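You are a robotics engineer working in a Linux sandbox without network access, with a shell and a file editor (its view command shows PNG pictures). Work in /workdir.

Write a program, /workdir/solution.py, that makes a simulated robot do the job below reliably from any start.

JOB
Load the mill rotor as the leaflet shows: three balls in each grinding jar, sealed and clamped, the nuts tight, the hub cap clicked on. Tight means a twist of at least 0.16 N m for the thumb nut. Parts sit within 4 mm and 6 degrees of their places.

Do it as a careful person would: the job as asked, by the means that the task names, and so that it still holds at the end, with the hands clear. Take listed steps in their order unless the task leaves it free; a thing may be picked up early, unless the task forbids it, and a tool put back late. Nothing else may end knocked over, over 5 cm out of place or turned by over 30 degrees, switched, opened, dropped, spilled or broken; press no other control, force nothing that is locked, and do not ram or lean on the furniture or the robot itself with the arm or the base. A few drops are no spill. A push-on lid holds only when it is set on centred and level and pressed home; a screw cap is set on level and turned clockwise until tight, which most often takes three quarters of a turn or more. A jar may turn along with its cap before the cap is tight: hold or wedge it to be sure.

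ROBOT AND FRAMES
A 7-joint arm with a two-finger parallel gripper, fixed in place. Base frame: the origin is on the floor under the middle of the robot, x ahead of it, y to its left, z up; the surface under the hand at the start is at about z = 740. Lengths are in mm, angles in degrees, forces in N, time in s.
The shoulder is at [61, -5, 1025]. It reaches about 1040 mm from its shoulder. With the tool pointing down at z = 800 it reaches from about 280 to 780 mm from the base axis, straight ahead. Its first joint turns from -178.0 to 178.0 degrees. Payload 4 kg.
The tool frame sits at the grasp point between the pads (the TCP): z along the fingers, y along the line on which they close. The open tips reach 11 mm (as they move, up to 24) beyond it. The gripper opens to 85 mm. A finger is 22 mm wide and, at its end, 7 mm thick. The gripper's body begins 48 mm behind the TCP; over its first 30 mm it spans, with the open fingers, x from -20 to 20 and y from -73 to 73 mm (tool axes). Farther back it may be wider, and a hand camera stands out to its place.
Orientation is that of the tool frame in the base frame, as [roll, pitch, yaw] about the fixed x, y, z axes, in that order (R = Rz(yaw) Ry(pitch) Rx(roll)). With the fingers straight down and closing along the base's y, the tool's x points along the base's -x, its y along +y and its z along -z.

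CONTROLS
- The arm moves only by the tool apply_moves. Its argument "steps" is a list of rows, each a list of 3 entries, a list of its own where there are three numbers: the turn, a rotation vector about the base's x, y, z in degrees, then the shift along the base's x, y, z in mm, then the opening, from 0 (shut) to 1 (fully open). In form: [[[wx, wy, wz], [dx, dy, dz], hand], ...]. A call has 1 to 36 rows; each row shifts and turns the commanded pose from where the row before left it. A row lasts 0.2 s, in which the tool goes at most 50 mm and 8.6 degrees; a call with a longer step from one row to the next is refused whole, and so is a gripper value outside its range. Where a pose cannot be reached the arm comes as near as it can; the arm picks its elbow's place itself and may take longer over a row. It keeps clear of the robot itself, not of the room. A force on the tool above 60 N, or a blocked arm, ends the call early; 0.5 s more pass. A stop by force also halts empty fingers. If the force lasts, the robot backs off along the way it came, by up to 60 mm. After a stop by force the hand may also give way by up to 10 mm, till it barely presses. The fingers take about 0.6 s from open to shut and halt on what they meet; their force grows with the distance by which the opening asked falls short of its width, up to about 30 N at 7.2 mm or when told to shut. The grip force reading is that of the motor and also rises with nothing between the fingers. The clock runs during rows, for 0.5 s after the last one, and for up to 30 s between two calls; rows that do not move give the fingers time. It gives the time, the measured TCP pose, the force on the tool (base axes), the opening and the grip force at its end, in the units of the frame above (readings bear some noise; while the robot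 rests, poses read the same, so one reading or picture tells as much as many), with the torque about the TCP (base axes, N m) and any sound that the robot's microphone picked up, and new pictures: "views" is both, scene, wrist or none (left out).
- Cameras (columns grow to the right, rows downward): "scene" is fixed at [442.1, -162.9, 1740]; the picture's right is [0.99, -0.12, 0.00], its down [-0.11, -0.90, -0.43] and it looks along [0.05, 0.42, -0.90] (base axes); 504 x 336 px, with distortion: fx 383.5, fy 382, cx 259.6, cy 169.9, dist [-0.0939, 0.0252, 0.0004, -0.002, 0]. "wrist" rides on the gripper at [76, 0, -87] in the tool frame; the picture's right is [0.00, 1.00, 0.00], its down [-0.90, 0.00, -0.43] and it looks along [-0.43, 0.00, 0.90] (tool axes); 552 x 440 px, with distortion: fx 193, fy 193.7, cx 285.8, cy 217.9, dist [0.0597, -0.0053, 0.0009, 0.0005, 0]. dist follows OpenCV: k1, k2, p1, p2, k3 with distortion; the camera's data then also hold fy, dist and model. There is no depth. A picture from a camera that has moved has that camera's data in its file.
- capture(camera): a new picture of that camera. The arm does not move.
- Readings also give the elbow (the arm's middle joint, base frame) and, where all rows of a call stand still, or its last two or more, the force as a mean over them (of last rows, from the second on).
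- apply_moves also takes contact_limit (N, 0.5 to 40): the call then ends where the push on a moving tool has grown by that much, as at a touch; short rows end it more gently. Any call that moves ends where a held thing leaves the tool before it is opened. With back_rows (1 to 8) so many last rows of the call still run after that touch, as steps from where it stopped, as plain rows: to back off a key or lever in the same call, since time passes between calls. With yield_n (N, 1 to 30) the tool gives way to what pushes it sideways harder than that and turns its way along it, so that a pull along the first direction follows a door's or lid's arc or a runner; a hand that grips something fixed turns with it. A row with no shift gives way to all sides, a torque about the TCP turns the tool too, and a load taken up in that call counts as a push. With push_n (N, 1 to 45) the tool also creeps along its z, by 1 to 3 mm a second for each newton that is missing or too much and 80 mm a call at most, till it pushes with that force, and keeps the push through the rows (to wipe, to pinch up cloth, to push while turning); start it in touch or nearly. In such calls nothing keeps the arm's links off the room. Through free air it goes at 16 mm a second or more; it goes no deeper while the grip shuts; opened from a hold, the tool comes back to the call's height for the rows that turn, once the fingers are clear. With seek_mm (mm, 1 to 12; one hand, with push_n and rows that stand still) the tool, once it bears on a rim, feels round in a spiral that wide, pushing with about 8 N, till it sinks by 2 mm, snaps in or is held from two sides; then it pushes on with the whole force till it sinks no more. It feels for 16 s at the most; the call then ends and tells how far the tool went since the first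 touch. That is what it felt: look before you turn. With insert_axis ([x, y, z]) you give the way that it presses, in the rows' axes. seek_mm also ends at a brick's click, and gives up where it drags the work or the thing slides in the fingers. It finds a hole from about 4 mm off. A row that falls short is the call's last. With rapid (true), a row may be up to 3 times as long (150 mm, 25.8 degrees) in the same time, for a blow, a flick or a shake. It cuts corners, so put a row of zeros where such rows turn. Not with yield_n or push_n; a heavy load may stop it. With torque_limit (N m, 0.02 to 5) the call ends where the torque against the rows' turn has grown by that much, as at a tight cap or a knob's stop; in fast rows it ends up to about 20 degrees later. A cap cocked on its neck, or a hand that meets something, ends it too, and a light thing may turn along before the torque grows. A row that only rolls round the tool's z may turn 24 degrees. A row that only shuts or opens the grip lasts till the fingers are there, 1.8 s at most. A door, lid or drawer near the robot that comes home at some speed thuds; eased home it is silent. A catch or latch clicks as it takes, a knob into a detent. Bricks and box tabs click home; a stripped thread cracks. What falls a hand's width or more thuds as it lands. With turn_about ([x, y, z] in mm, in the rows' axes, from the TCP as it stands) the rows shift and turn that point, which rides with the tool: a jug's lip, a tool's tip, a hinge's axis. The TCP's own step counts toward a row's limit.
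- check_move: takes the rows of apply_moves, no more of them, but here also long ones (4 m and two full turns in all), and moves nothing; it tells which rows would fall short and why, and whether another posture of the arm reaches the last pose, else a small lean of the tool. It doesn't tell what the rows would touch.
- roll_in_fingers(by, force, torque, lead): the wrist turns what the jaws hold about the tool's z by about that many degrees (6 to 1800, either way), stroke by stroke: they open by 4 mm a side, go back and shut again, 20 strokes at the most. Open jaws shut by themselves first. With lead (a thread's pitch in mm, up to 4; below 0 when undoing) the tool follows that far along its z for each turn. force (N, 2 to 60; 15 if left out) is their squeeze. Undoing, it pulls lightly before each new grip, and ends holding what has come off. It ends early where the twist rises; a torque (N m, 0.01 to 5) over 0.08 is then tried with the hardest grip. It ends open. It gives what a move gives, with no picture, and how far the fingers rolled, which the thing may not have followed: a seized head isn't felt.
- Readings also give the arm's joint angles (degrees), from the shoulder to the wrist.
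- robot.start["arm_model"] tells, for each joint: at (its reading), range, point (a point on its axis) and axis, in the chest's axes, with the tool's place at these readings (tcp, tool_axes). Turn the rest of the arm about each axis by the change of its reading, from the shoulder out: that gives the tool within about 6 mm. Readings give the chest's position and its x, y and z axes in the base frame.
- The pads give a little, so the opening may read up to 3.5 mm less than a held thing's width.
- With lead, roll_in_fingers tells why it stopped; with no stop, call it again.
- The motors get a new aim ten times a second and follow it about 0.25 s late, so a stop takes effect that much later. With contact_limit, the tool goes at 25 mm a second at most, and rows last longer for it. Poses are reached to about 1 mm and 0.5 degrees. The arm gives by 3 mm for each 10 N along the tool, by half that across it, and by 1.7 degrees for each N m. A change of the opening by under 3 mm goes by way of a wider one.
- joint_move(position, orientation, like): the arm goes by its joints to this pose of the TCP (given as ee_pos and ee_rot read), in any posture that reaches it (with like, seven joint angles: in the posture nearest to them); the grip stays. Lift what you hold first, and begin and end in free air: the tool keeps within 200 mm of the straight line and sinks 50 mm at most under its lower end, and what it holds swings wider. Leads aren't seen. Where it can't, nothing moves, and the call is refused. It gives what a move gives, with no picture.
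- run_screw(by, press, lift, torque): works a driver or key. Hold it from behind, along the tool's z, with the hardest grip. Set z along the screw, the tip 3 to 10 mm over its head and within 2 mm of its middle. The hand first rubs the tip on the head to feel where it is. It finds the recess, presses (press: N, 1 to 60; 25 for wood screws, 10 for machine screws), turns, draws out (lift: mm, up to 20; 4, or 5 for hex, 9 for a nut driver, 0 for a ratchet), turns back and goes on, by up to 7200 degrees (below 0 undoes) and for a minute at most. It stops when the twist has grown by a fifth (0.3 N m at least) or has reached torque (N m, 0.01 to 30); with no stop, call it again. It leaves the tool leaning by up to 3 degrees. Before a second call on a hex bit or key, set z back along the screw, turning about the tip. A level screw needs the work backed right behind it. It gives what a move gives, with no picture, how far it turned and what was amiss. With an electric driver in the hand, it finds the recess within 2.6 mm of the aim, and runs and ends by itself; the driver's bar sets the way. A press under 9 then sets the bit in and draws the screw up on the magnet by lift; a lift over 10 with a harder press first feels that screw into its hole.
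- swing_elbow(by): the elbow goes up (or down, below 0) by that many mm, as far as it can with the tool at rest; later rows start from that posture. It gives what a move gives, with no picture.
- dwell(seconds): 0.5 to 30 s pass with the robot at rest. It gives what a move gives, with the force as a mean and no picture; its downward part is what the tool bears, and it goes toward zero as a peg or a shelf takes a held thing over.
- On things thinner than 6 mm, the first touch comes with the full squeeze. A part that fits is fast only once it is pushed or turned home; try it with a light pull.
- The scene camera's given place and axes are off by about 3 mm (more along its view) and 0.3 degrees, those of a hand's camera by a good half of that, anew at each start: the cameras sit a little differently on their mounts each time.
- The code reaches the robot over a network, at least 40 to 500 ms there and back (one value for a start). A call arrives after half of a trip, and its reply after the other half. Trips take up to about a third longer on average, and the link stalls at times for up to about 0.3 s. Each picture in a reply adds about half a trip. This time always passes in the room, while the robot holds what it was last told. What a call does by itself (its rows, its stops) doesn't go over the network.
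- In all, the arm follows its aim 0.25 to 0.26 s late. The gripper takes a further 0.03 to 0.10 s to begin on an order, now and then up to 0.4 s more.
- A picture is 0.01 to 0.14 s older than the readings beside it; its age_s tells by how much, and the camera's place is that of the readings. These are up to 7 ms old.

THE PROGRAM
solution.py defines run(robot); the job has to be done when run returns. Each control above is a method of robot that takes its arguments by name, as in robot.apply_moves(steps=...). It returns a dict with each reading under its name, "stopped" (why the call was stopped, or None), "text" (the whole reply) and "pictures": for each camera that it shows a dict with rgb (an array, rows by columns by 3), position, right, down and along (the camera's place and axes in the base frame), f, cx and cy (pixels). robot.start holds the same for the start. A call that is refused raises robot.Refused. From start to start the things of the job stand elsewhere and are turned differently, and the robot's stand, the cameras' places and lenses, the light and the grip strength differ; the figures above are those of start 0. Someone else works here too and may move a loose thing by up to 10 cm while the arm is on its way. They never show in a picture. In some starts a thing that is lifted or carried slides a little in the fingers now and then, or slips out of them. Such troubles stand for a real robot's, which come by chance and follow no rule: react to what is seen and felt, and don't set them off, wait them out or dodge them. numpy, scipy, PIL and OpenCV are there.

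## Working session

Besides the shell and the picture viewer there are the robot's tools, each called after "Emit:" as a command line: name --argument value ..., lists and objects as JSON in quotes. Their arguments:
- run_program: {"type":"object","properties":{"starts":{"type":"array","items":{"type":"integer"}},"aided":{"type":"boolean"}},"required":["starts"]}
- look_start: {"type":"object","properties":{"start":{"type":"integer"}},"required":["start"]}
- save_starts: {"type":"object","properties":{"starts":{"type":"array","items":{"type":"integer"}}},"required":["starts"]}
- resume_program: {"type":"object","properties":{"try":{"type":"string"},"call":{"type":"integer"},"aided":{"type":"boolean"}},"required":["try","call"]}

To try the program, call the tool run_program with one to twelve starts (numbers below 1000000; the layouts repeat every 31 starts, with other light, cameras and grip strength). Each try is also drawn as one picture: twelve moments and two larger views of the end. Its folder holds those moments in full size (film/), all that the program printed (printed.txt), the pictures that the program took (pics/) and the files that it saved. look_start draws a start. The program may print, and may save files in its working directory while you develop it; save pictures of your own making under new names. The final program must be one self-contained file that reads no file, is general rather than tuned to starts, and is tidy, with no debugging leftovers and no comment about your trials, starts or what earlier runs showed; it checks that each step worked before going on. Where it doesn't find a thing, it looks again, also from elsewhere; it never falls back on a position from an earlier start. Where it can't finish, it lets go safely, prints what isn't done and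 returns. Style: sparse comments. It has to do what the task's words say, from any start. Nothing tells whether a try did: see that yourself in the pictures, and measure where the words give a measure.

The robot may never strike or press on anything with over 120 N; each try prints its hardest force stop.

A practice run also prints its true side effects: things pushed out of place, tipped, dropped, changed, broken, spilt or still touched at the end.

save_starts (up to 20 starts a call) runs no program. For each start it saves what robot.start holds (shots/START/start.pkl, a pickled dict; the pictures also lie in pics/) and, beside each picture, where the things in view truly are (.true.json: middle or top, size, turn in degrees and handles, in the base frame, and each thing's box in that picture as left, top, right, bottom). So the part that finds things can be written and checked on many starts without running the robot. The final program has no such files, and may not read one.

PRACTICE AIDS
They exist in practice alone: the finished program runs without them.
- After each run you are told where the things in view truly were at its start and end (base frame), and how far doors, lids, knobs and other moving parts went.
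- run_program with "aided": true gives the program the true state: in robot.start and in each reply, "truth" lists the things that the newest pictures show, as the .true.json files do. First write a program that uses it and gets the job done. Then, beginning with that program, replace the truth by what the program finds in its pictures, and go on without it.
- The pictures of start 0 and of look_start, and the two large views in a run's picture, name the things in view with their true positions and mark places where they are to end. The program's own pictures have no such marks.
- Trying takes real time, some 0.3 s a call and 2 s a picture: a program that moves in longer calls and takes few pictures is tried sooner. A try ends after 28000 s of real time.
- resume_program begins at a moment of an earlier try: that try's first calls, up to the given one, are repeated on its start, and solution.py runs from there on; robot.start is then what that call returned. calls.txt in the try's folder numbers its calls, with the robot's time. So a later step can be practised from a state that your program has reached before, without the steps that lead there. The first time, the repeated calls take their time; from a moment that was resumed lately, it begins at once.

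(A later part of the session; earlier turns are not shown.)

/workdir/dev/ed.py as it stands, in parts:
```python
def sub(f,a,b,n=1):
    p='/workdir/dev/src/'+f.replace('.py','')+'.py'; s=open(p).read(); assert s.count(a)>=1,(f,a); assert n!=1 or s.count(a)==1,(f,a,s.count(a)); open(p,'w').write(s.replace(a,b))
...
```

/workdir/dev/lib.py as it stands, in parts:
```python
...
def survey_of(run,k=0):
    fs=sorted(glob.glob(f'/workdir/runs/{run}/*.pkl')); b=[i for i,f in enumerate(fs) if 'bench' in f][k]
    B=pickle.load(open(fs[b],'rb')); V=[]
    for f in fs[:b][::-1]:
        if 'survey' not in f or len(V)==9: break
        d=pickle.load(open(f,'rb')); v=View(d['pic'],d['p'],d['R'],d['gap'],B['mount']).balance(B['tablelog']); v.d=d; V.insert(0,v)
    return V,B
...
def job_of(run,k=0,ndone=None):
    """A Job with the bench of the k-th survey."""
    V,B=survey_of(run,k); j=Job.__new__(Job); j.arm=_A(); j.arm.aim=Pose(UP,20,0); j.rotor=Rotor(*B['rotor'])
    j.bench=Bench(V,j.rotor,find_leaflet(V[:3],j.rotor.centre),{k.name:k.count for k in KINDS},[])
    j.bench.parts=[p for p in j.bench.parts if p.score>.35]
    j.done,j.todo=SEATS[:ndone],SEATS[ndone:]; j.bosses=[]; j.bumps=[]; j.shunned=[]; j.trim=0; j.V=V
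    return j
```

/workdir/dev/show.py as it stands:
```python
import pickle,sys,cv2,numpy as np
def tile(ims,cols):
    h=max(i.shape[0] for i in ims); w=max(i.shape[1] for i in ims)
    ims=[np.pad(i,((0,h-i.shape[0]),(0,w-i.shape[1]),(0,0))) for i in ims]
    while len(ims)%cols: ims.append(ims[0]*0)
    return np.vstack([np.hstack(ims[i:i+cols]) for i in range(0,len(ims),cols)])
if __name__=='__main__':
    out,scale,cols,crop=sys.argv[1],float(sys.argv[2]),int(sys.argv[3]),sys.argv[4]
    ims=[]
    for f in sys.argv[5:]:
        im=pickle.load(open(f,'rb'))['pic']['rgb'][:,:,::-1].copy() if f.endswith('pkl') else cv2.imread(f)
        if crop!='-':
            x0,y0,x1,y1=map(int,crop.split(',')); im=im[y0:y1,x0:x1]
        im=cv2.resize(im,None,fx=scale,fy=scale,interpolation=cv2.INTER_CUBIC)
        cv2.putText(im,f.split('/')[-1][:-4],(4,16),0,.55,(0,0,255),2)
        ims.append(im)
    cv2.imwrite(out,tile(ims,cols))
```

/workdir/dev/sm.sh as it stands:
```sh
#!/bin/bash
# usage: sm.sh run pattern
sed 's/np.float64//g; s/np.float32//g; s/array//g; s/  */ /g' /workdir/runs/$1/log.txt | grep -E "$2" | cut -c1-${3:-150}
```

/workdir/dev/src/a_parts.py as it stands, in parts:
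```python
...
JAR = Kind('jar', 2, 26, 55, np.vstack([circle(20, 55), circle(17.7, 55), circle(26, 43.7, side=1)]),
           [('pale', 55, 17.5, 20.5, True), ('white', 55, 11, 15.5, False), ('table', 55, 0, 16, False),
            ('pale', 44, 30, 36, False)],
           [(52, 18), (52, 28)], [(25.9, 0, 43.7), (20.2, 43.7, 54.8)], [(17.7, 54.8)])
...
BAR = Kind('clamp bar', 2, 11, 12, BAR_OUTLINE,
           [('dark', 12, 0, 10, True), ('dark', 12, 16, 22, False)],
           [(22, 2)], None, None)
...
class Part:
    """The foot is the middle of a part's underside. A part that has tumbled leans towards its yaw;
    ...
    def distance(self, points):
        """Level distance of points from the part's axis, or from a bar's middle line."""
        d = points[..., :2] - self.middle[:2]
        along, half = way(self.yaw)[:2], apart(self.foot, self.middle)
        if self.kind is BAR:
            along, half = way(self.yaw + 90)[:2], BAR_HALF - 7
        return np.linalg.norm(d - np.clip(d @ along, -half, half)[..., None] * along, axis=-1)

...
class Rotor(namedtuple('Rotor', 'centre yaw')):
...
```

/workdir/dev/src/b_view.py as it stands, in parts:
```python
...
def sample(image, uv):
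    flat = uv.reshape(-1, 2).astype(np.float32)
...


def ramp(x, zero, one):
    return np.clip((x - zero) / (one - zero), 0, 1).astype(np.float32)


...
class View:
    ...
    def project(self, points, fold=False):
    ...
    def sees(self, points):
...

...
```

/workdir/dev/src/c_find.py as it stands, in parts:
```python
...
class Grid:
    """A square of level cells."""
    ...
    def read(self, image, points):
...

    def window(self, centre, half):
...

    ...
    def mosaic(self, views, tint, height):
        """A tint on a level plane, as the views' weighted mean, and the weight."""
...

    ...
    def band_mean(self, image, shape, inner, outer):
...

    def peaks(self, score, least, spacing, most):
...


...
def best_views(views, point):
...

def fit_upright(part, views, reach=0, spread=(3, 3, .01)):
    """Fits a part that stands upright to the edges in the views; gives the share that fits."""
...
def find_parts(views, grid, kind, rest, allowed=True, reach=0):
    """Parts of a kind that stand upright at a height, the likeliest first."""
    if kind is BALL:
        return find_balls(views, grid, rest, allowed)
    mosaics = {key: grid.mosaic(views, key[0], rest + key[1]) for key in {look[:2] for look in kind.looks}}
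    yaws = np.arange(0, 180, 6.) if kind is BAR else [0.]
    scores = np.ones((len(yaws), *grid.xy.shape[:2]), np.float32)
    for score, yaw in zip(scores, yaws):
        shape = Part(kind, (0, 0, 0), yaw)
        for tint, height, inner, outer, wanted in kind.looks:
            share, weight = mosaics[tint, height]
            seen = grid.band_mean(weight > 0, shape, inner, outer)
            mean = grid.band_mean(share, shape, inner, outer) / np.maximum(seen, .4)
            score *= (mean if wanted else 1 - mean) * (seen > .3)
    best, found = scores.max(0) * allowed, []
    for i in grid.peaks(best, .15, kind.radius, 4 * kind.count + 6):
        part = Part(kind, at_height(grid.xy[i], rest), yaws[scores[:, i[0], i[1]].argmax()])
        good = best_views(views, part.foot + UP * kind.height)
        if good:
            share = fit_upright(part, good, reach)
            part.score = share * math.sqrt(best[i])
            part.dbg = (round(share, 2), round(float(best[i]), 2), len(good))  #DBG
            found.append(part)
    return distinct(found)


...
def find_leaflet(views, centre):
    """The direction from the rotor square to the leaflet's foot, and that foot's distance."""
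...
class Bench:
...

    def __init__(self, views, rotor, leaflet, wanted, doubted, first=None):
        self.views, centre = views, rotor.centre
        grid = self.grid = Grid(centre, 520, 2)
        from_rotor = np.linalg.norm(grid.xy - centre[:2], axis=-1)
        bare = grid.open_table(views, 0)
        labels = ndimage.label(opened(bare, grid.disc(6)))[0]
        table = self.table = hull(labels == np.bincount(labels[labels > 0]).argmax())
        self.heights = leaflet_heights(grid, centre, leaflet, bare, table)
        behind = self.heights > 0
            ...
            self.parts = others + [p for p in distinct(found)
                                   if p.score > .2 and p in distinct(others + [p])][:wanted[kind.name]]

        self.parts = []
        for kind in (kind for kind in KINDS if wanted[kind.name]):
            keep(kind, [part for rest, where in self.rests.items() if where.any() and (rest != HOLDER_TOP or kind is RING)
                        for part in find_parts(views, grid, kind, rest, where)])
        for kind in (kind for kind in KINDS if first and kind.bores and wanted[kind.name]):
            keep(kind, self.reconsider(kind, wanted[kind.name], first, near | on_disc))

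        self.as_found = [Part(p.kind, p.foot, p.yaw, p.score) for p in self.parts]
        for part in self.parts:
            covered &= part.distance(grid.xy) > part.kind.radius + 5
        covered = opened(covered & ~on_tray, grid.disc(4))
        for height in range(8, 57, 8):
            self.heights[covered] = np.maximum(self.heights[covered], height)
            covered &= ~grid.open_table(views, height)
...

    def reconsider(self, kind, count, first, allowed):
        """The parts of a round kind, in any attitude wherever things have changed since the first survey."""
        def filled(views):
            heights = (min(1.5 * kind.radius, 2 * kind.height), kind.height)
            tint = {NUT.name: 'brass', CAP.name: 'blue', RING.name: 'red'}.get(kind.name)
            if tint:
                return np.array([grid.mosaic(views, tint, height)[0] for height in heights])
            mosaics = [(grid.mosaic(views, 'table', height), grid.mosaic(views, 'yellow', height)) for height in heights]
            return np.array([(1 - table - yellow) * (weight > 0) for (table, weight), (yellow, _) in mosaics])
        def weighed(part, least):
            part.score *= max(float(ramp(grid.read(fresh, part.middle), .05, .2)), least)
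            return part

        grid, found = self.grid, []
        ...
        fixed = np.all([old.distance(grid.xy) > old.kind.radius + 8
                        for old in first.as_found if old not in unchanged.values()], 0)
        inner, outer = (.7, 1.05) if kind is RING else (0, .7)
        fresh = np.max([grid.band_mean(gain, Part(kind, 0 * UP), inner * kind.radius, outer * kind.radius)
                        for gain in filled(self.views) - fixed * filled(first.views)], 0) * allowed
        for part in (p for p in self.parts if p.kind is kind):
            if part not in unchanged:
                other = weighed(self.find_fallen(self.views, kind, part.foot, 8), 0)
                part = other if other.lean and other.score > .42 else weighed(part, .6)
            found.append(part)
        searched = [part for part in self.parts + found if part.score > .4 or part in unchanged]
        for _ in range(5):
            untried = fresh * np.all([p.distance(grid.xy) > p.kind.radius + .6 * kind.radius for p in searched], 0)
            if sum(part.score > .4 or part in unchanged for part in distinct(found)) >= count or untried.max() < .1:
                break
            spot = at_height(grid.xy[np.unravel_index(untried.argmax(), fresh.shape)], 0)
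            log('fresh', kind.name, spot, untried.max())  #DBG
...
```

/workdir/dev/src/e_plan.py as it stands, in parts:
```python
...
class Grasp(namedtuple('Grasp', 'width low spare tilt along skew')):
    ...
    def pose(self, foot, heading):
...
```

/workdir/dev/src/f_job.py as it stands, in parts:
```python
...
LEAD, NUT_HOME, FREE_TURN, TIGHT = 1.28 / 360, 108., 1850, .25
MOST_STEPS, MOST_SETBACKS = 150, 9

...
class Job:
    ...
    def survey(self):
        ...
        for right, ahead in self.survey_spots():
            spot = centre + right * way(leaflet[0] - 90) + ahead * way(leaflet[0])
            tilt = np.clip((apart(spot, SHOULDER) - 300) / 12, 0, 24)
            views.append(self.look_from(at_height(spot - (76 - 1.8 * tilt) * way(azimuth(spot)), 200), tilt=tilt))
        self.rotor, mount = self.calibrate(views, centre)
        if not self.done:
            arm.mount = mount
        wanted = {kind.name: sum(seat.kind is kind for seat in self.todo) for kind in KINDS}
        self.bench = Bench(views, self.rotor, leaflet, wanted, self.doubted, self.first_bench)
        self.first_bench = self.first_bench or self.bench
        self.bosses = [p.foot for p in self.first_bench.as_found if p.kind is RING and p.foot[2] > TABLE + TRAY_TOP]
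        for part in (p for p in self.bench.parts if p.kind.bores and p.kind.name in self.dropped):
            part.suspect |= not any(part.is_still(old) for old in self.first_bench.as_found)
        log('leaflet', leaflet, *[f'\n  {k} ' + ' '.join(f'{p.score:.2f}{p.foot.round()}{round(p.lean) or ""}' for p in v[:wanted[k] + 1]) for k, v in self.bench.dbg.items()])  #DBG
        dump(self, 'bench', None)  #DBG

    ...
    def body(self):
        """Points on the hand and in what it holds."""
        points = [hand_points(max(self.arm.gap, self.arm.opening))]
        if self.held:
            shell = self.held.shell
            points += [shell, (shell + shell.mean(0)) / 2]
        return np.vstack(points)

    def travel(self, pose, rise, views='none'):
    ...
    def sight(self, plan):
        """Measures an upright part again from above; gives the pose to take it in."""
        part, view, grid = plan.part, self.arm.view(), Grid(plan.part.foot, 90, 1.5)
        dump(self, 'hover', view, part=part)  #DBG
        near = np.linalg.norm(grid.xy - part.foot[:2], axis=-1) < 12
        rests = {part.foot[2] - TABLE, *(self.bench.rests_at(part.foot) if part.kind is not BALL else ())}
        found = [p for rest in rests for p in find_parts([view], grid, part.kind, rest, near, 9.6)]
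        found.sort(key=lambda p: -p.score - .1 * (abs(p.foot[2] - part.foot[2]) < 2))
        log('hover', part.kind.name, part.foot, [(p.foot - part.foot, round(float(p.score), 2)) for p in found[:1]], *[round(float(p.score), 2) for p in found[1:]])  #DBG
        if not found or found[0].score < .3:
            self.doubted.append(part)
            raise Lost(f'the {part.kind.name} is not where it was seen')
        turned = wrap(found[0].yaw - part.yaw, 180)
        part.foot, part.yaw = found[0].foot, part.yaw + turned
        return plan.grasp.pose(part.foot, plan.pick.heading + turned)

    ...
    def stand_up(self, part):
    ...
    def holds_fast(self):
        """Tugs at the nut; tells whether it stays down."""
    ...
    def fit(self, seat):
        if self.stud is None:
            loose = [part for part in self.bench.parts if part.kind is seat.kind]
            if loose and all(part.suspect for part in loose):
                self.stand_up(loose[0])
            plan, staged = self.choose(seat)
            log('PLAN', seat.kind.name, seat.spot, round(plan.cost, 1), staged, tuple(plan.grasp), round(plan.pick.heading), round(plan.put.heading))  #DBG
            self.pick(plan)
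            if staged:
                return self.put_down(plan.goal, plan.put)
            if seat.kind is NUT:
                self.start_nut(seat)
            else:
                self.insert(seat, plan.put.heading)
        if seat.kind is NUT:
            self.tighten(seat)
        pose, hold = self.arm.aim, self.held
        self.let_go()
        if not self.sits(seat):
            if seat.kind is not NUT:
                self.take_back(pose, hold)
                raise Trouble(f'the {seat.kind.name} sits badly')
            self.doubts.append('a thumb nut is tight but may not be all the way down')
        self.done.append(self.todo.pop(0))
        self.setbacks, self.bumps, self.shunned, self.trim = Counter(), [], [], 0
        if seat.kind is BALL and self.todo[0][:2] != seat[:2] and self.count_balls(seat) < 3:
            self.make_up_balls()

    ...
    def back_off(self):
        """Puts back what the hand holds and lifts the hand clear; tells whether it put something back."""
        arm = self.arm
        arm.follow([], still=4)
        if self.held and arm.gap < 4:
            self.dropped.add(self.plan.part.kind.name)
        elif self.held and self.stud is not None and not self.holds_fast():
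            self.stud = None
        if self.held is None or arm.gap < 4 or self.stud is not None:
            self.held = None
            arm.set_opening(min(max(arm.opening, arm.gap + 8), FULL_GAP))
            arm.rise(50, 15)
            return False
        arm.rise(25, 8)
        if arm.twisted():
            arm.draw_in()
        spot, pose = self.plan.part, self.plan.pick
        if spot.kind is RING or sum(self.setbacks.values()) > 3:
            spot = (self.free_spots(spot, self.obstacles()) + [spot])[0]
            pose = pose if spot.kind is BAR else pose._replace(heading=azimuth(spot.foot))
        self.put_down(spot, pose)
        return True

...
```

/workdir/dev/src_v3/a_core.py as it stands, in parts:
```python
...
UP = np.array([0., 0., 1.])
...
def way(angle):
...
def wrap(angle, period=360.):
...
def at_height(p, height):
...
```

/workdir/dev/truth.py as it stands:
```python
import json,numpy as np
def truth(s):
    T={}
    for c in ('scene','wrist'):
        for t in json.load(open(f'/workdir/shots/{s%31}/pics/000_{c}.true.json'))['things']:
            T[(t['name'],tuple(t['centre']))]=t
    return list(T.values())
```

```bash
cd /workdir/dev; cp -r src src_v4; python3 t30.py 029_start46 0 449 467 780 70; ./sm.sh 029_start46 "leaflet|^ (jar|lid|clamp|seal|thumb|hub|ball)|TROUBLE|PLAN|tray" 220 | head -50
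```

```text
tray (136, 80) 0.79 134 [538.03 79.04]
tray (146, 64) 0.79 158 [370.03 257.04]
leaflet ((45.61134862022885), (140.0)) 
 jar 0.55[562. 394. 740.] 0.23[755. -95. 740.] 0.14[ 755. -195. 740.] 
 clamp bar 0.84[771. 136. 740.] 0.81[787. 71. 740.] 0.25[272. 181. 740.] 
 lid 0.75[478. 299. 740.] 0.71[417. 368. 740.] 0.19[662. 623. 740.] 
 seal ring 0.66[409. 241. 756.] 0.57[333. 273. 756.] 0.08[362. 238. 756.] 
 thumb nut 0.94[607. -14. 740.] 0.93[702. -8. 740.] 0.87[653. -47. 740.] 0.85[902. 77. 740.] 0.17[645. 628. 740.] 
 hub cap 0.64[590. -69. 740.] 
 ball 0.70[592. 41. 748.] 0.66[301. 207. 740.] 0.64[488. 20. 740.] 0.62[534. 113. 748.] 0.53[425. 118. 740.] 0.42[443. 41. 740.] 0.25[443. 255. 740.]
PLAN hub cap (0.0, 0.0) 0.5 False (24, 3, 14, 0, 0, 0) 23 21
PLAN jar (-58.0, 0.0) 1.1 False (52, 18, 14, 0, 0, 0) 18 11
PLAN jar (58.0, 0.0) 1.0 False (52, 18, 14, 0, 0, 0) 12 11
TROUBLE the jar is not where it was seen 
tray (136, 80) 0.78 134 [538.15 78.94]
tray (146, 64) 0.78 158 [370.15 256.94]
leaflet ((45.58571982862453), (140.0)) 
 jar 0.28[742. -63. 792.]133 0.28[401. 401. 791.]131 
 clamp bar 0.86[771. 136. 740.] 0.80[788. 71. 740.] 0.16[ 983. -177. 740.] 
 lid 0.74[478. 299. 740.] 0.70[417. 368. 740.] 
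 seal ring 0.60[408. 241. 756.] 0.53[333. 273. 756.] 
 thumb nut 0.96[702. -8. 740.] 0.93[902. 77. 740.] 0.92[607. -14. 740.] 0.86[653. -47. 740.] 
 ball 0.73[487. 20. 740.] 0.72[300. 207. 740.] 0.68[592. 41. 748.] 0.58[426. 118. 740.] 0.55[534. 113. 748.] 0.48[442. 41. 740.] 0.29[443. 255. 740.]
TROUBLE the fallen jar is not where it was seen 
tray (136, 80) 0.78 134 [538.04 79.01]
tray (146, 64) 0.78 158 [370.04 257.01]
leaflet ((45.59884986783755), (140.0)) 
 jar 0.41[ 912. -309. 759.]47 0.26[449. 467. 740.] 
 clamp bar 0.84[771. 136. 740.] 0.80[787. 70. 740.] 0.20[ 949. -118. 740.] 
 lid 0.79[417. 368. 740.] 0.74[478. 299. 740.] 
 seal ring 0.65[409. 241. 756.] 0.58[333. 273. 756.] 
 thumb nut 0.98[903. 77. 740.] 0.96[702. -8. 740.] 0.95[607. -14. 740.] 0.90[653. -47. 740.] 
 ball 0.73[592. 42. 748.] 0.71[488. 20. 740.] 0.62[534. 113. 748.] 0.59[301. 207. 740.] 0.55[443. 41. 740.] 0.47[426. 119. 740.] 0.27[443. 255. 740.]
TROUBLE the fallen jar is not where it was seen 
tray (136, 80) 0.77 134 [538.19 79. ]
tray (146, 64) 0.79 158 [370.19 257. ]
leaflet ((45.59097708440475), (140.0)) 
 jar 0.31[602. 654. 758.]45 0.26[367. 426. 794.]136 
 clamp bar 0.82[771. 136. 740.] 0.80[787. 71. 740.] 0.19[275. 178. 740.] 
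 lid 0.92[478. 299. 740.] 0.75[417. 367. 740.] 
 seal ring 0.66[409. 241. 756.] 0.63[333. 273. 756.] 
 thumb nut 0.96[702. -8. 740.] 0.94[903. 77. 740.] 0.92[607. -14. 740.] 0.89[653. -47. 740.] 
 ball 0.76[487. 20. 740.] 0.73[301. 207. 740.] 0.67[592. 42. 748.] 0.64[426. 118. 740.] 0.63[534. 113. 748.] 0.47[442. 40. 740.] 0.29[443. 255. 740.]
TROUBLE the fallen jar is not where it was seen 
tray (136, 80) 0.79 134 [538.15 79.11]
tray (146, 64) 0.77 158 [370.15 255.11]
leaflet ((45.600198708703665), (140.0)) 
 jar 0.40[ 945. -293. 760.]49 0.38[ 896. -329. 740.] 
 clamp bar 0.88[771. 136. 740.] 0.83[788. 71. 740.] 0.15[754. 86. 740.] 
 lid 0.89[417. 368. 740.] 0.78[478. 299. 740.] 
```

View /workdir/v/a.png

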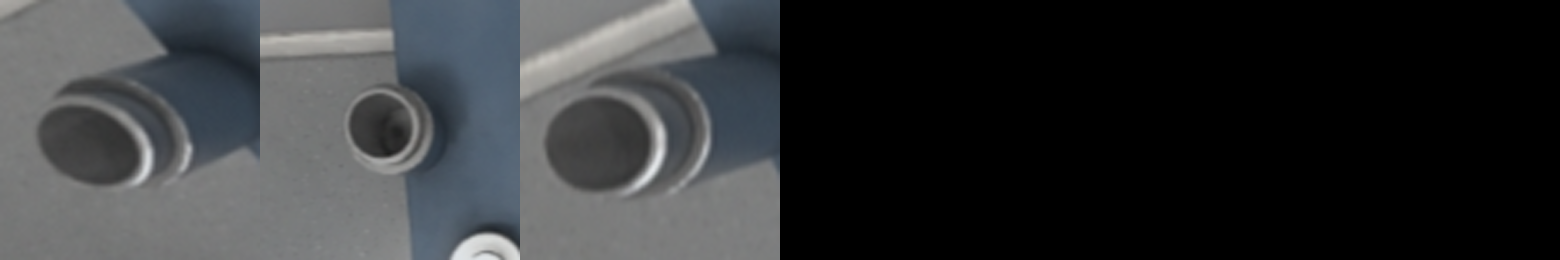

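```bash
cd /workdir/dev; cat > t44.py <<'E'
from lib import *
run=sys.argv[1]; k=int(sys.argv[2]); p=np.array(list(map(float,sys.argv[3:5])))
V,B=survey_of(run,k); r=Rotor(*B['rotor'])
grid=Grid(p,60,2); kind=JAR; shape=Part(kind,(0,0,0))
for tint,height,inner,outer,wanted in kind.looks:
    share,weight=grid.mosaic(V,tint,height)
    seen=grid.band_mean(weight>0,shape,inner,outer); mean=grid.band_mean(share,shape,inner,outer)/np.maximum(seen,.4)
    print(tint,height,wanted,mean[30,30],seen[30,30])
part=Part(JAR,at_height(p,0)); print(fit_upright(part,best_views(V,part.foot+55*UP)),part.foot)
j=job_of(run,k,0); b=j.bench; print([b.grid.read(w,at_height(p,0)) for w in b.rests.values()])
E
python3 t44.py 029_start46 0 449 467
```

```text
pale 55 True 0.96245724 1.0
white 55 False 6.314394e-17 1.0
table 55 False -8.881784e-17 1.0
pale 44 False 0.6049393 1.0
0.6694214876033058 [449.32 466.83 740.  ]
    tray (136, 80) 0.79 134 [538.03  79.04]
    tray (146, 64) 0.79 158 [370.03 257.04]
[np.True_, np.False_, np.False_, np.False_]
```

```bash
cd /workdir/dev; cat >> t44.py <<'E'
grid=b.grid; sc=np.ones(grid.xy.shape[:2],np.float32)
for tint,height,inner,outer,wanted in kind.looks:
    share,weight=grid.mosaic(V,tint,height)
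    seen=grid.band_mean(weight>0,shape,inner,outer); mean=grid.band_mean(share,shape,inner,outer)/np.maximum(seen,.4)
    sc*=(mean if wanted else 1-mean)*(seen>.3)
sc*=b.rests[0]
for i in grid.peaks(sc,.15,26,30):
    part=Part(JAR,at_height(grid.xy[i],0)); g=best_views(V,part.foot+55*UP)
    print(grid.xy[i],round(float(sc[i]),2),round(fit_upright(part,g),2) if g else None)
w=grid.window(at_height(p,0),60); cv2.imwrite('/workdir/v/a.png',cv2.resize(np.clip(sc[w]*400,0,255).astype(np.uint8),None,fx=6,fy=6,interpolation=0))
E
python3 t44.py 029_start46 0 449 467
```

```text
pale 55 True 0.96245724 1.0
white 55 False 6.314394e-17 1.0
table 55 False -8.881784e-17 1.0
pale 44 False 0.6049393 1.0
0.6694214876033058 [449.32 466.83 740.  ]
    tray (136, 80) 0.79 134 [538.03  79.04]
    tray (146, 64) 0.79 158 [370.03 257.04]
[np.True_, np.False_, np.False_, np.False_]
[562.03 393.04] 0.94 0.56
[1058.03  227.04] 0.56 None
[1008.03 -234.96] 0.5 None
[ 754.03 -194.96] 0.49 0.18
[752.03 -94.96] 0.48 0.32
[ 912.03 -132.96] 0.47 0.11
[ 942.03 -116.96] 0.47 0.07
[324.03 135.04] 0.47 0.08
[960.03 -84.96] 0.44 0.14
[862.03  15.04] 0.43 0.21
[1054.03 -178.96] 0.41 0.06
[1028.03 -200.96] 0.4 0.06
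[ 984.03 -156.96] 0.38 0.09
[ 564.03 -108.96] 0.38 0.06
[450.03 467.04] 0.37 0.66
[ 722.03 -262.96] 0.36 0.09
[862.03 -84.96] 0.35 0.21
[1014.03 -138.96] 0.34 0.08
[244.03 215.04] 0.34 0.09
[ 964.03 -186.96] 0.34 0.1
[438.03  17.04] 0.31 0.06
[1042.03    5.04] 0.31 0.27
[ 688.03 -230.96] 0.3 0.07
[510.03 -54.96] 0.29 0.1
[416.03 445.04] 0.28 0.07
[284.03 313.04] 0.27 0.04
[342.03 371.04] 0.26 0.06
[674.03 367.04] 0.24 0.19
[790.03 253.04] 0.23 0.17
[326.03 261.04] 0.21 0.14
```

```bash
cd /workdir/dev; ./sm.sh 029_start44 "^ (thumb)|TROUBLE|PLAN thumb|TEXT|RIGHT|grip|hover thumb|heard" 230 | tail -60; ls /workdir/runs/029_start44 | grep -v pkl
```

```text
grip 52.5 54
grip 53.4 54
grip 27.7 27.5
grip 28.2 27.5
grip 21.7 22
grip 22.2 22
PLAN thumb nut (-58.0, 43.0) 3.7 False (28.5, 3, 14, 0, 0, 0) 66 163
hover thumb nut [625.84 12.07 740. ] [(([ 0.04, -0.15, -0. ]), 1.0)] 0.98
grip 28.5 28.5
PLAN thumb nut (-58.0, -43.0) 2.7 False (28.5, 3, 14, 0, 0, 0) 125 167
hover thumb nut [511.36 -38.76 740. ] [(([ 0.72, -0.18, 0. ]), 0.98)] 0.98
grip 27.5 28.5
TROUBLE stopped in row 1: the held thing left the tool; the commanded pose is now the measured one 
 thumb nut 0.99[832. 64. 740.] 0.98[505. -42. 740.] 0.96[467. -10. 740.]
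PLAN thumb nut (-58.0, -43.0) 4.9 False (28.5, 3, 14, 8, 0, 0) 104 167
hover thumb nut [466.83 -9.85 740. ] [(([ 0.26, -0.32, -0. ]), 0.98)] 0.96
grip 28.4 28.5
TROUBLE stopped in row 2: the held thing left the tool; the commanded pose is now the measured one 
 thumb nut 0.98[832. 64. 740.] 0.95[467. -10. 740.] 0.92[505. -43. 740.]
PLAN thumb nut (-58.0, -43.0) 4.9 False (28.5, 3, 14, 8, 0, 0) 104 167
hover thumb nut [467.42 -9.72 740. ] [(([0.55, 0.04, 0. ]), 0.98)] 0.98
grip 27.6 28.5
PLAN thumb nut (58.0, 43.0) 7.2 False (28.5, 3, 14, 16, 0, 0) 40 176
hover thumb nut [832.46 64.5 740. ] [(([-0.15, -0.55, -0. ]), 1.0)] 1.0
grip 28.6 28.5
TROUBLE stopped in row 7: the held thing left the tool; the commanded pose is now the measured one 
 thumb nut 1.00[868. -21. 740.] 0.98[506. -43. 740.]
PLAN thumb nut (58.0, 43.0) 15.0 False (28.5, 3, 14, 24, 0, 0) -46 176
hover thumb nut [867.15 -21.11 740. ] [(([-0.25, 0.24, 0. ]), 0.94)]
TROUBLE the fingers do not get round the thumb nut 
 thumb nut 0.99[867. -21. 740.] 0.98[506. -43. 740.]
PLAN thumb nut (58.0, 43.0) 15.0 False (28.5, 3, 14, 24, 0, 0) -47 176
hover thumb nut [867.06 -21.24 740. ] [(([-0.23, -0.01, 0. ]), 1.0)]
TROUBLE the fingers do not get round the thumb nut 
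 thumb nut 0.99[867. -21. 740.] 0.91[506. -43. 740.]
PLAN thumb nut (58.0, 43.0) 24.0 True (28.5, 3, 14, 32, 0, 0) -57 -57
hover thumb nut [867.15 -21.33 740. ] [(([-0.32, 0.42, 0. ]), 1.0)]
 TEXT 427 ['out of reach, approached as far as the arm can: row 7 (row 7: joint 4 at its end (1 is at the shoulder); short by 18.0 mm and 8.0 degrees)']
TROUBLE the arm does not reach its aim 
 thumb nut 0.99[868. -21. 740.] 0.95[506. -42. 740.]
TROUBLE there is no way to take the thumb nut 
 thumb nut 1.00[867. -21. 740.] 0.93[506. -43. 740.]
PLAN thumb nut (58.0, 43.0) 28.0 True (28.5, 3, 14, 32, 0, 0) -56 -58
hover thumb nut [867.12 -21.11 740. ] [(([-0.08, 0.07, 0. ]), 0.98)]
 TEXT 478 ['out of reach, approached as far as the arm can: row 3 (row 3: joint 4 at its end (1 is at the shoulder); short by 4.0 mm and 0.0 degrees)']
TROUBLE the arm does not reach its aim 
 TEXT 482 ['out of reach, approached as far as the arm can: row 6 (row 6: joint 6 at its end (1 is at the shoulder); short by 16.0 mm and 0.0 degrees)']
 TEXT 497 ["out of reach, approached as far as the arm can: row 4 (row 4: the arm would meet the robot's body; short by 17.0 mm and 7.0 degrees)"]
 thumb nut 0.99[867. -21. 740.] 0.98[505. -42. 740.]
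PLAN thumb nut (58.0, 43.0) 32.3 True (28.5, 3, 14, 32, 0, 0) -56 -33
hover thumb nut [866.9 -21.11 740. ] [(([-0.04, 0.08, 0. ]), 1.0)]
TROUBLE the fingers do not get round the thumb nut 
 thumb nut 0.99[867. -21. 740.] 0.96[506. -43. 740.]
PLAN thumb nut (58.0, 43.0) 36.3 True (28.5, 3, 14, 32, 0, 0) -57 -83
hover thumb nut [867.3 -21.21 740. ] [(([-0.34, 0.11, 0. ]), 0.96)]
TROUBLE the fingers do not get round the thumb nut 
 thumb nut 0.99[867. -21. 740.] 0.96[506. -43. 740.]
PLAN thumb nut (58.0, 43.0) 40.6 True (28.5, 3, 14, 32, 0, 0) -57 -101
hover thumb nut [867.26 -21.27 740. ] [(([0.05, 0.39, 0. ]), 0.98)]
TROUBLE the fingers do not get round the thumb nut 
calls.log
calls.txt
film
film.png
log.txt
pics
printed.txt
solution.py
```

```bash
cd /workdir/dev; grep -n "contact_limit': 6" /workdir/runs/029_start44/calls.log | tail -12 | cut -c1-300; ls /workdir/runs/029_start44/*hover* | tail -8;  ls /workdir/runs/029_start44/*bench*
```

```text
305:305 766.9 3 {'contact_limit': 6} [587.3 225.3 876.8] [-179.7, -7.8, -22.8] F [-0.3, -0.2, 0.2] [0.03, 0.01, 0.0] g 36.8 0.1 j [27, 40, 2, 80, 5, 54, -51]  
347:347 925.8 5 {'contact_limit': 6} [828.2  61.2 768.9] [-179.7, -15.6, 39.8] F [0.4, 0.8, 0.1] [-0.02, 0.01, 0.02] g 43.0 0.1 j [-5, 75, -26, 32, 17, 64, 35]  
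374:374 1013.2 4 {'contact_limit': 6} [859.7 -20.5 783.4] [179.8, -24.2, 2.5] F [0.3, 0.5, 1.1] [-0.02, -0.02, -0.01] g 42.5 0.1 j [-4, 67, -5, 47, 4, 42, 3]  stopped in row 3: the force on the tool changed by as much as was asked; the commanded pos
401:401 1110.8 5 {'contact_limit': 6} [859.9 -19.9 781.7] [180.0, -23.9, -6.2] F [-0.2, 0.0, 1.0] [0.0, 0.02, 0.0] g 42.2 0.2 j [-4, 67, -10, 46, 16, 43, -13]  stopped in row 4: the force on the tool changed by as much as was asked; the commanded pos
477:477 1397.6 36 {'contact_limit': 6} [696.5 -37.9 816.7] [-179.8, -32.0, -120.8] F [0.3, 0.3, 0.8] [0.04, 0.04, 0.0] g 43.0 0.0 j [13, 80, 38, 16, -10, 104, -120]  
478:478 1399.1 36 {'contact_limit': 6} [703.2 -37.3 814.9] [-179.7, -31.9, -120.8] F [-0.4, 0.5, 0.2] [0.02, -0.01, 0.0] g 43.0 0.1 j [9, 84, 39, 3, -12, 112, -122]  
505:505 1501.3 12 {'contact_limit': 6} [858.9 -19.9 794.2] [-179.8, -32.0, -3.6] F [0.7, -0.8, 1.2] [0.0, -0.02, 0.0] g 42.4 0.1 j [2, 62, 7, 61, -10, 26, 4]  
506:506 1503.2 5 {'contact_limit': 6} [858.7 -19.7 782.1] [-179.9, -31.9, -3.6] F [-0.6, 0.4, -0.2] [0.02, 0.04, 0.0] g 42.4 0.0 j [2, 62, 7, 61, -10, 25, 4]  stopped in row 5: the force on the tool changed by as much as was asked; the commanded pos
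532:532 1600.0 13 {'contact_limit': 6} [858.2 -22.  793.4] [-179.9, -32.1, 4.8] F [0.2, -0.1, 0.1] [-0.01, 0.02, 0.02] g 42.8 0.1 j [-10, 63, -14, 60, 15, 26, -1]  
533:533 1601.9 5 {'contact_limit': 6} [859.1 -21.1 784.4] [179.9, -32.4, 4.9] F [-0.4, 0.9, 0.5] [0.01, 0.0, 0.01] g 42.8 0.0 j [-9, 63, -14, 61, 15, 25, -1]  stopped in row 5: the force on the tool changed by as much as was asked; the commanded pos
559:559 1693.7 9 {'contact_limit': 6} [860.1 -18.  793.3] [179.8, -32.4, -29.1] F [-0.4, -1.1, -0.5] [0.01, 0.01, 0.01] g 42.2 0.0 j [24, 72, 52, 55, -43, 41, -16]  
561:561 1697.5 5 {'contact_limit': 6} [859.2 -15.2 774.4] [179.8, -32.4, -29.2] F [-0.5, 0.1, 1.7] [-0.04, -0.02, -0.04] g 42.2 0.7 j [24, 73, 51, 55, -43, 40, -16]  stopped in row 5: the force on the tool changed by as much as was asked; the commanded pos
/workdir/runs/029_start44/085_hover.pkl
/workdir/runs/029_start44/099_hover.pkl
/workdir/runs/029_start44/118_hover.pkl
/workdir/runs/029_start44/137_hover.pkl
/workdir/runs/029_start44/174_hover.pkl
/workdir/runs/029_start44/193_hover.pkl
/workdir/runs/029_start44/212_hover.pkl
/workdir/runs/029_start44/231_hover.pkl
/workdir/runs/029_start44/010_bench.pkl
/workdir/runs/029_start44/065_bench.pkl
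/workdir/runs/029_start44/081_bench.pkl
/workdir/runs/029_start44/095_bench.pkl
/workdir/runs/029_start44/114_bench.pkl
/workdir/runs/029_start44/133_bench.pkl
/workdir/runs/029_start44/152_bench.pkl
/workdir/runs/029_start44/170_bench.pkl
/workdir/runs/029_start44/189_bench.pkl
/workdir/runs/029_start44/208_bench.pkl
/workdir/runs/029_start44/227_bench.pkl
```

```bash
cd /workdir/dev; cat > t45.py <<'E'
from lib import *
run=sys.argv[1]
V,B=survey_of(run,0); r=Rotor(*B['rotor']); d,foot=find_leaflet(V[:3],r.centre)
# rectify the leaning leaflet
up=math.cos(math.radians(60))*way(d)+math.sin(math.radians(60))*UP; right=way(d-90)
u,v=np.meshgrid(np.arange(-260,420,.5),np.arange(320,-5,-.5))
P=r.centre+foot*way(d)+u[...,None]*right+v[...,None]*up
best=np.zeros(u.shape); out=np.zeros((*u.shape,3),np.uint8)
n=np.cross(right,up)
for w in V:
    b=w.eye-P; q=abs(b@n)/np.linalg.norm(b,axis=-1)**3*w.sees(P)
    im=sample(np.ascontiguousarray(w.picture['rgb']),w.project(P)); m=q>best; out[m]=im[m]; best=np.maximum(best,q)
cv2.imwrite('/workdir/v/a.png',out[:,:,::-1])
E
python3 t45.py 029_start44; ls /workdir/v | head -50; ls /workdir/dev/*.md /workdir/*.md /workdir/dev/*.txt 2>/dev/null
```

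```text
1.png
2.png
3.png
a.png
b.png
c.png
sc0.png
sc12.png
sc18.png
sc24.png
sc30.png
sc6.png
```

View /workdir/v/a.png

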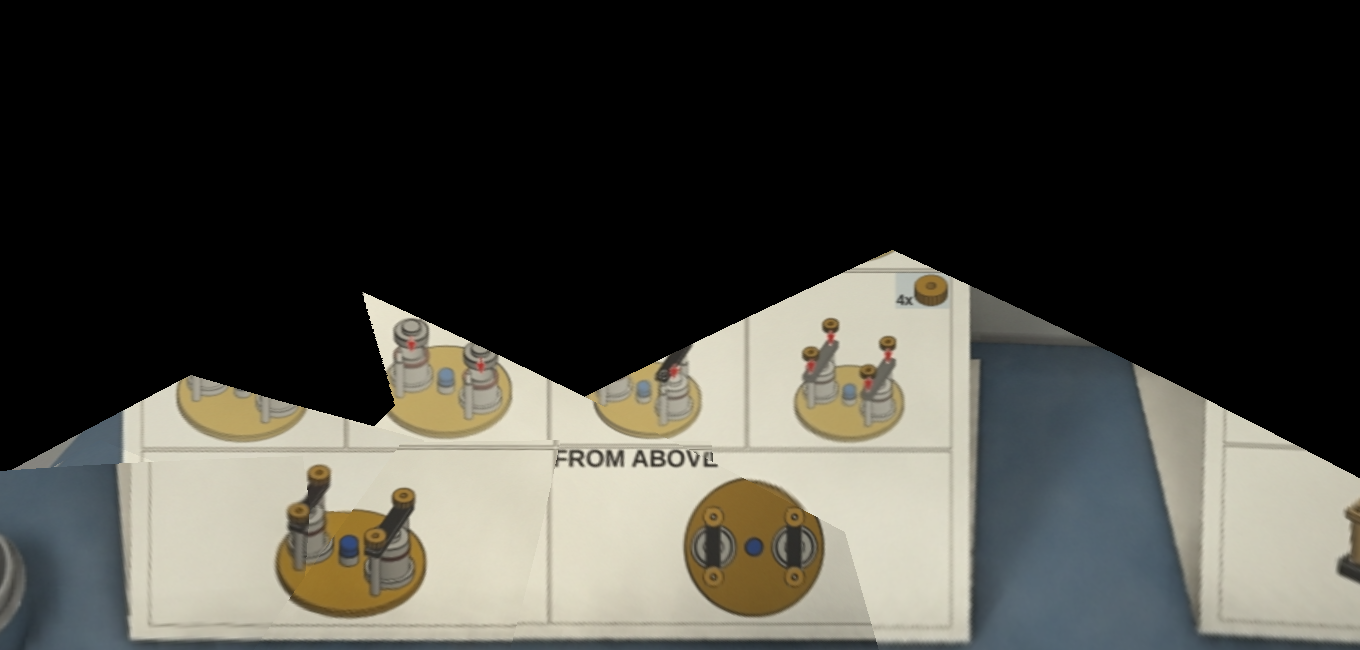

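```bash
cd /workdir/dev; cat > e10.py <<'E'
from ed import *
sub('f_job.py',"turned = wrap(found[0].yaw - part.yaw, 180)","turned = wrap(found[0].yaw - part.yaw, 180) * (part.kind is BAR)")
sub('c_find.py',"grid.peaks(best, .15, kind.radius, 4 * kind.count + 6)","grid.peaks(best, .15, kind.radius, 40)")
sub('f_job.py',"""            if loose and all(part.suspect for part in loose):
                self.stand_up(loose[0])
""","""            loose.sort(key=lambda part: (sum(part.distance(pose.tcp) < 30 for pose in self.shunned), part.suspect))
            if loose and loose[0].suspect:
                self.stand_up(loose[0])
""")
sub('f_job.py',"""        if self.held and arm.gap < 4:
            self.dropped.add(self.plan.part.kind.name)
        elif self.held and self.stud is not None and not self.holds_fast():
            self.stud = None
""","""        if self.held:
            self.dropped.add(self.plan.part.kind.name)
        if self.held and arm.gap >= 4 and self.stud is not None and not self.holds_fast():
            self.stud = None
""")
sub('f_job.py',"self.doubted, self.first_bench)","self.doubted, self.dropped, self.first_bench)")
sub('c_find.py',"wanted, doubted, first=None):","wanted, doubted, dropped=(), first=None):")
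sub('c_find.py',"self.reconsider(kind, wanted[kind.name], first, near | on_disc))","self.reconsider(kind, wanted[kind.name], first, near | on_disc, kind.name in dropped))")
sub('c_find.py',"def reconsider(self, kind, count, first, allowed):","def reconsider(self, kind, count, first, allowed, dropped):")
sub('c_find.py',"""            part.score *= max(float(ramp(grid.read(fresh, part.middle), .05, .2)), least)
""","""            part.score *= max(float(ramp(grid.read(fresh, part.middle), .05, .2)), least)
            part.score *= 1 if dropped or not part.lean else .7
""")
sub('c_find.py',"else weighed(part, .6)","else weighed(part, .6 if dropped else .9)")
sub('f_job.py',"MOST_STEPS, MOST_SETBACKS = 150, 9","MOST_STEPS, MOST_SETBACKS = 200, 12")
E
python3 e10.py && python3 build.py && cat t38.py
```

```text
1765 lines
from lib import *
import multiprocessing as mp
N={'jar':'grinding jar','lid':'grinding jar lid','ball':'grinding ball'}
def one(run):
    cv2.setNumThreads(1)
    V,B=survey_of(run,0); R=Rotor(*B['rotor']); b=Bench(V,R,find_leaflet(V[:3],R.centre),{x.name:x.count for x in KINDS},[])
    T={}
    for v in V:
        for t in v.d['truth'] or []: T[t['name'],tuple(np.round(t['centre'],-1))]=t
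    out=[]; lo={}; hi={}
    for k in KINDS:
        tt=[t for t in T.values() if t['name']==N.get(k.name,k.name)]
        P=[p for p in b.parts if p.kind is k]
        if len(P)<k.count: out.append(f'few {k.name} {len(P)}')
        for p in P:
            t=min(tt,key=lambda t:apart(t['centre'],p.foot),default=None)
            if t is None or apart(t['centre'],p.foot)>4 or abs(t['centre'][2]-p.middle[2])>3: out.append(f'{k.name} {p.score:.2f} {p.middle.round()} vs {t and t["centre"]}')
        lo[k.name]=min(p.score for p in P); hi[k.name]=max([p.score for p in b.dbg[k.name] if p not in P],default=0)
    return run,out,lo,hi
if __name__=='__main__':
    runs=sorted(os.path.basename(os.path.dirname(f)) for p in sys.argv[1:] for f in glob.glob(f'/workdir/runs/{p}*/010_bench.pkl'))
    with mp.Pool(4) as pool: res=pool.map(one,runs)
    for run,out,lo,hi in res:
        if out: print(run,out)
    for k in KINDS: print(k.name,'lo',np.sort([r[2][k.name] for r in res])[:4],'hi',np.sort([r[3][k.name] for r in res])[-4:], 'margin',np.sort([r[2][k.name]-r[3][k.name] for r in res])[:3])
    print(len(res))
```

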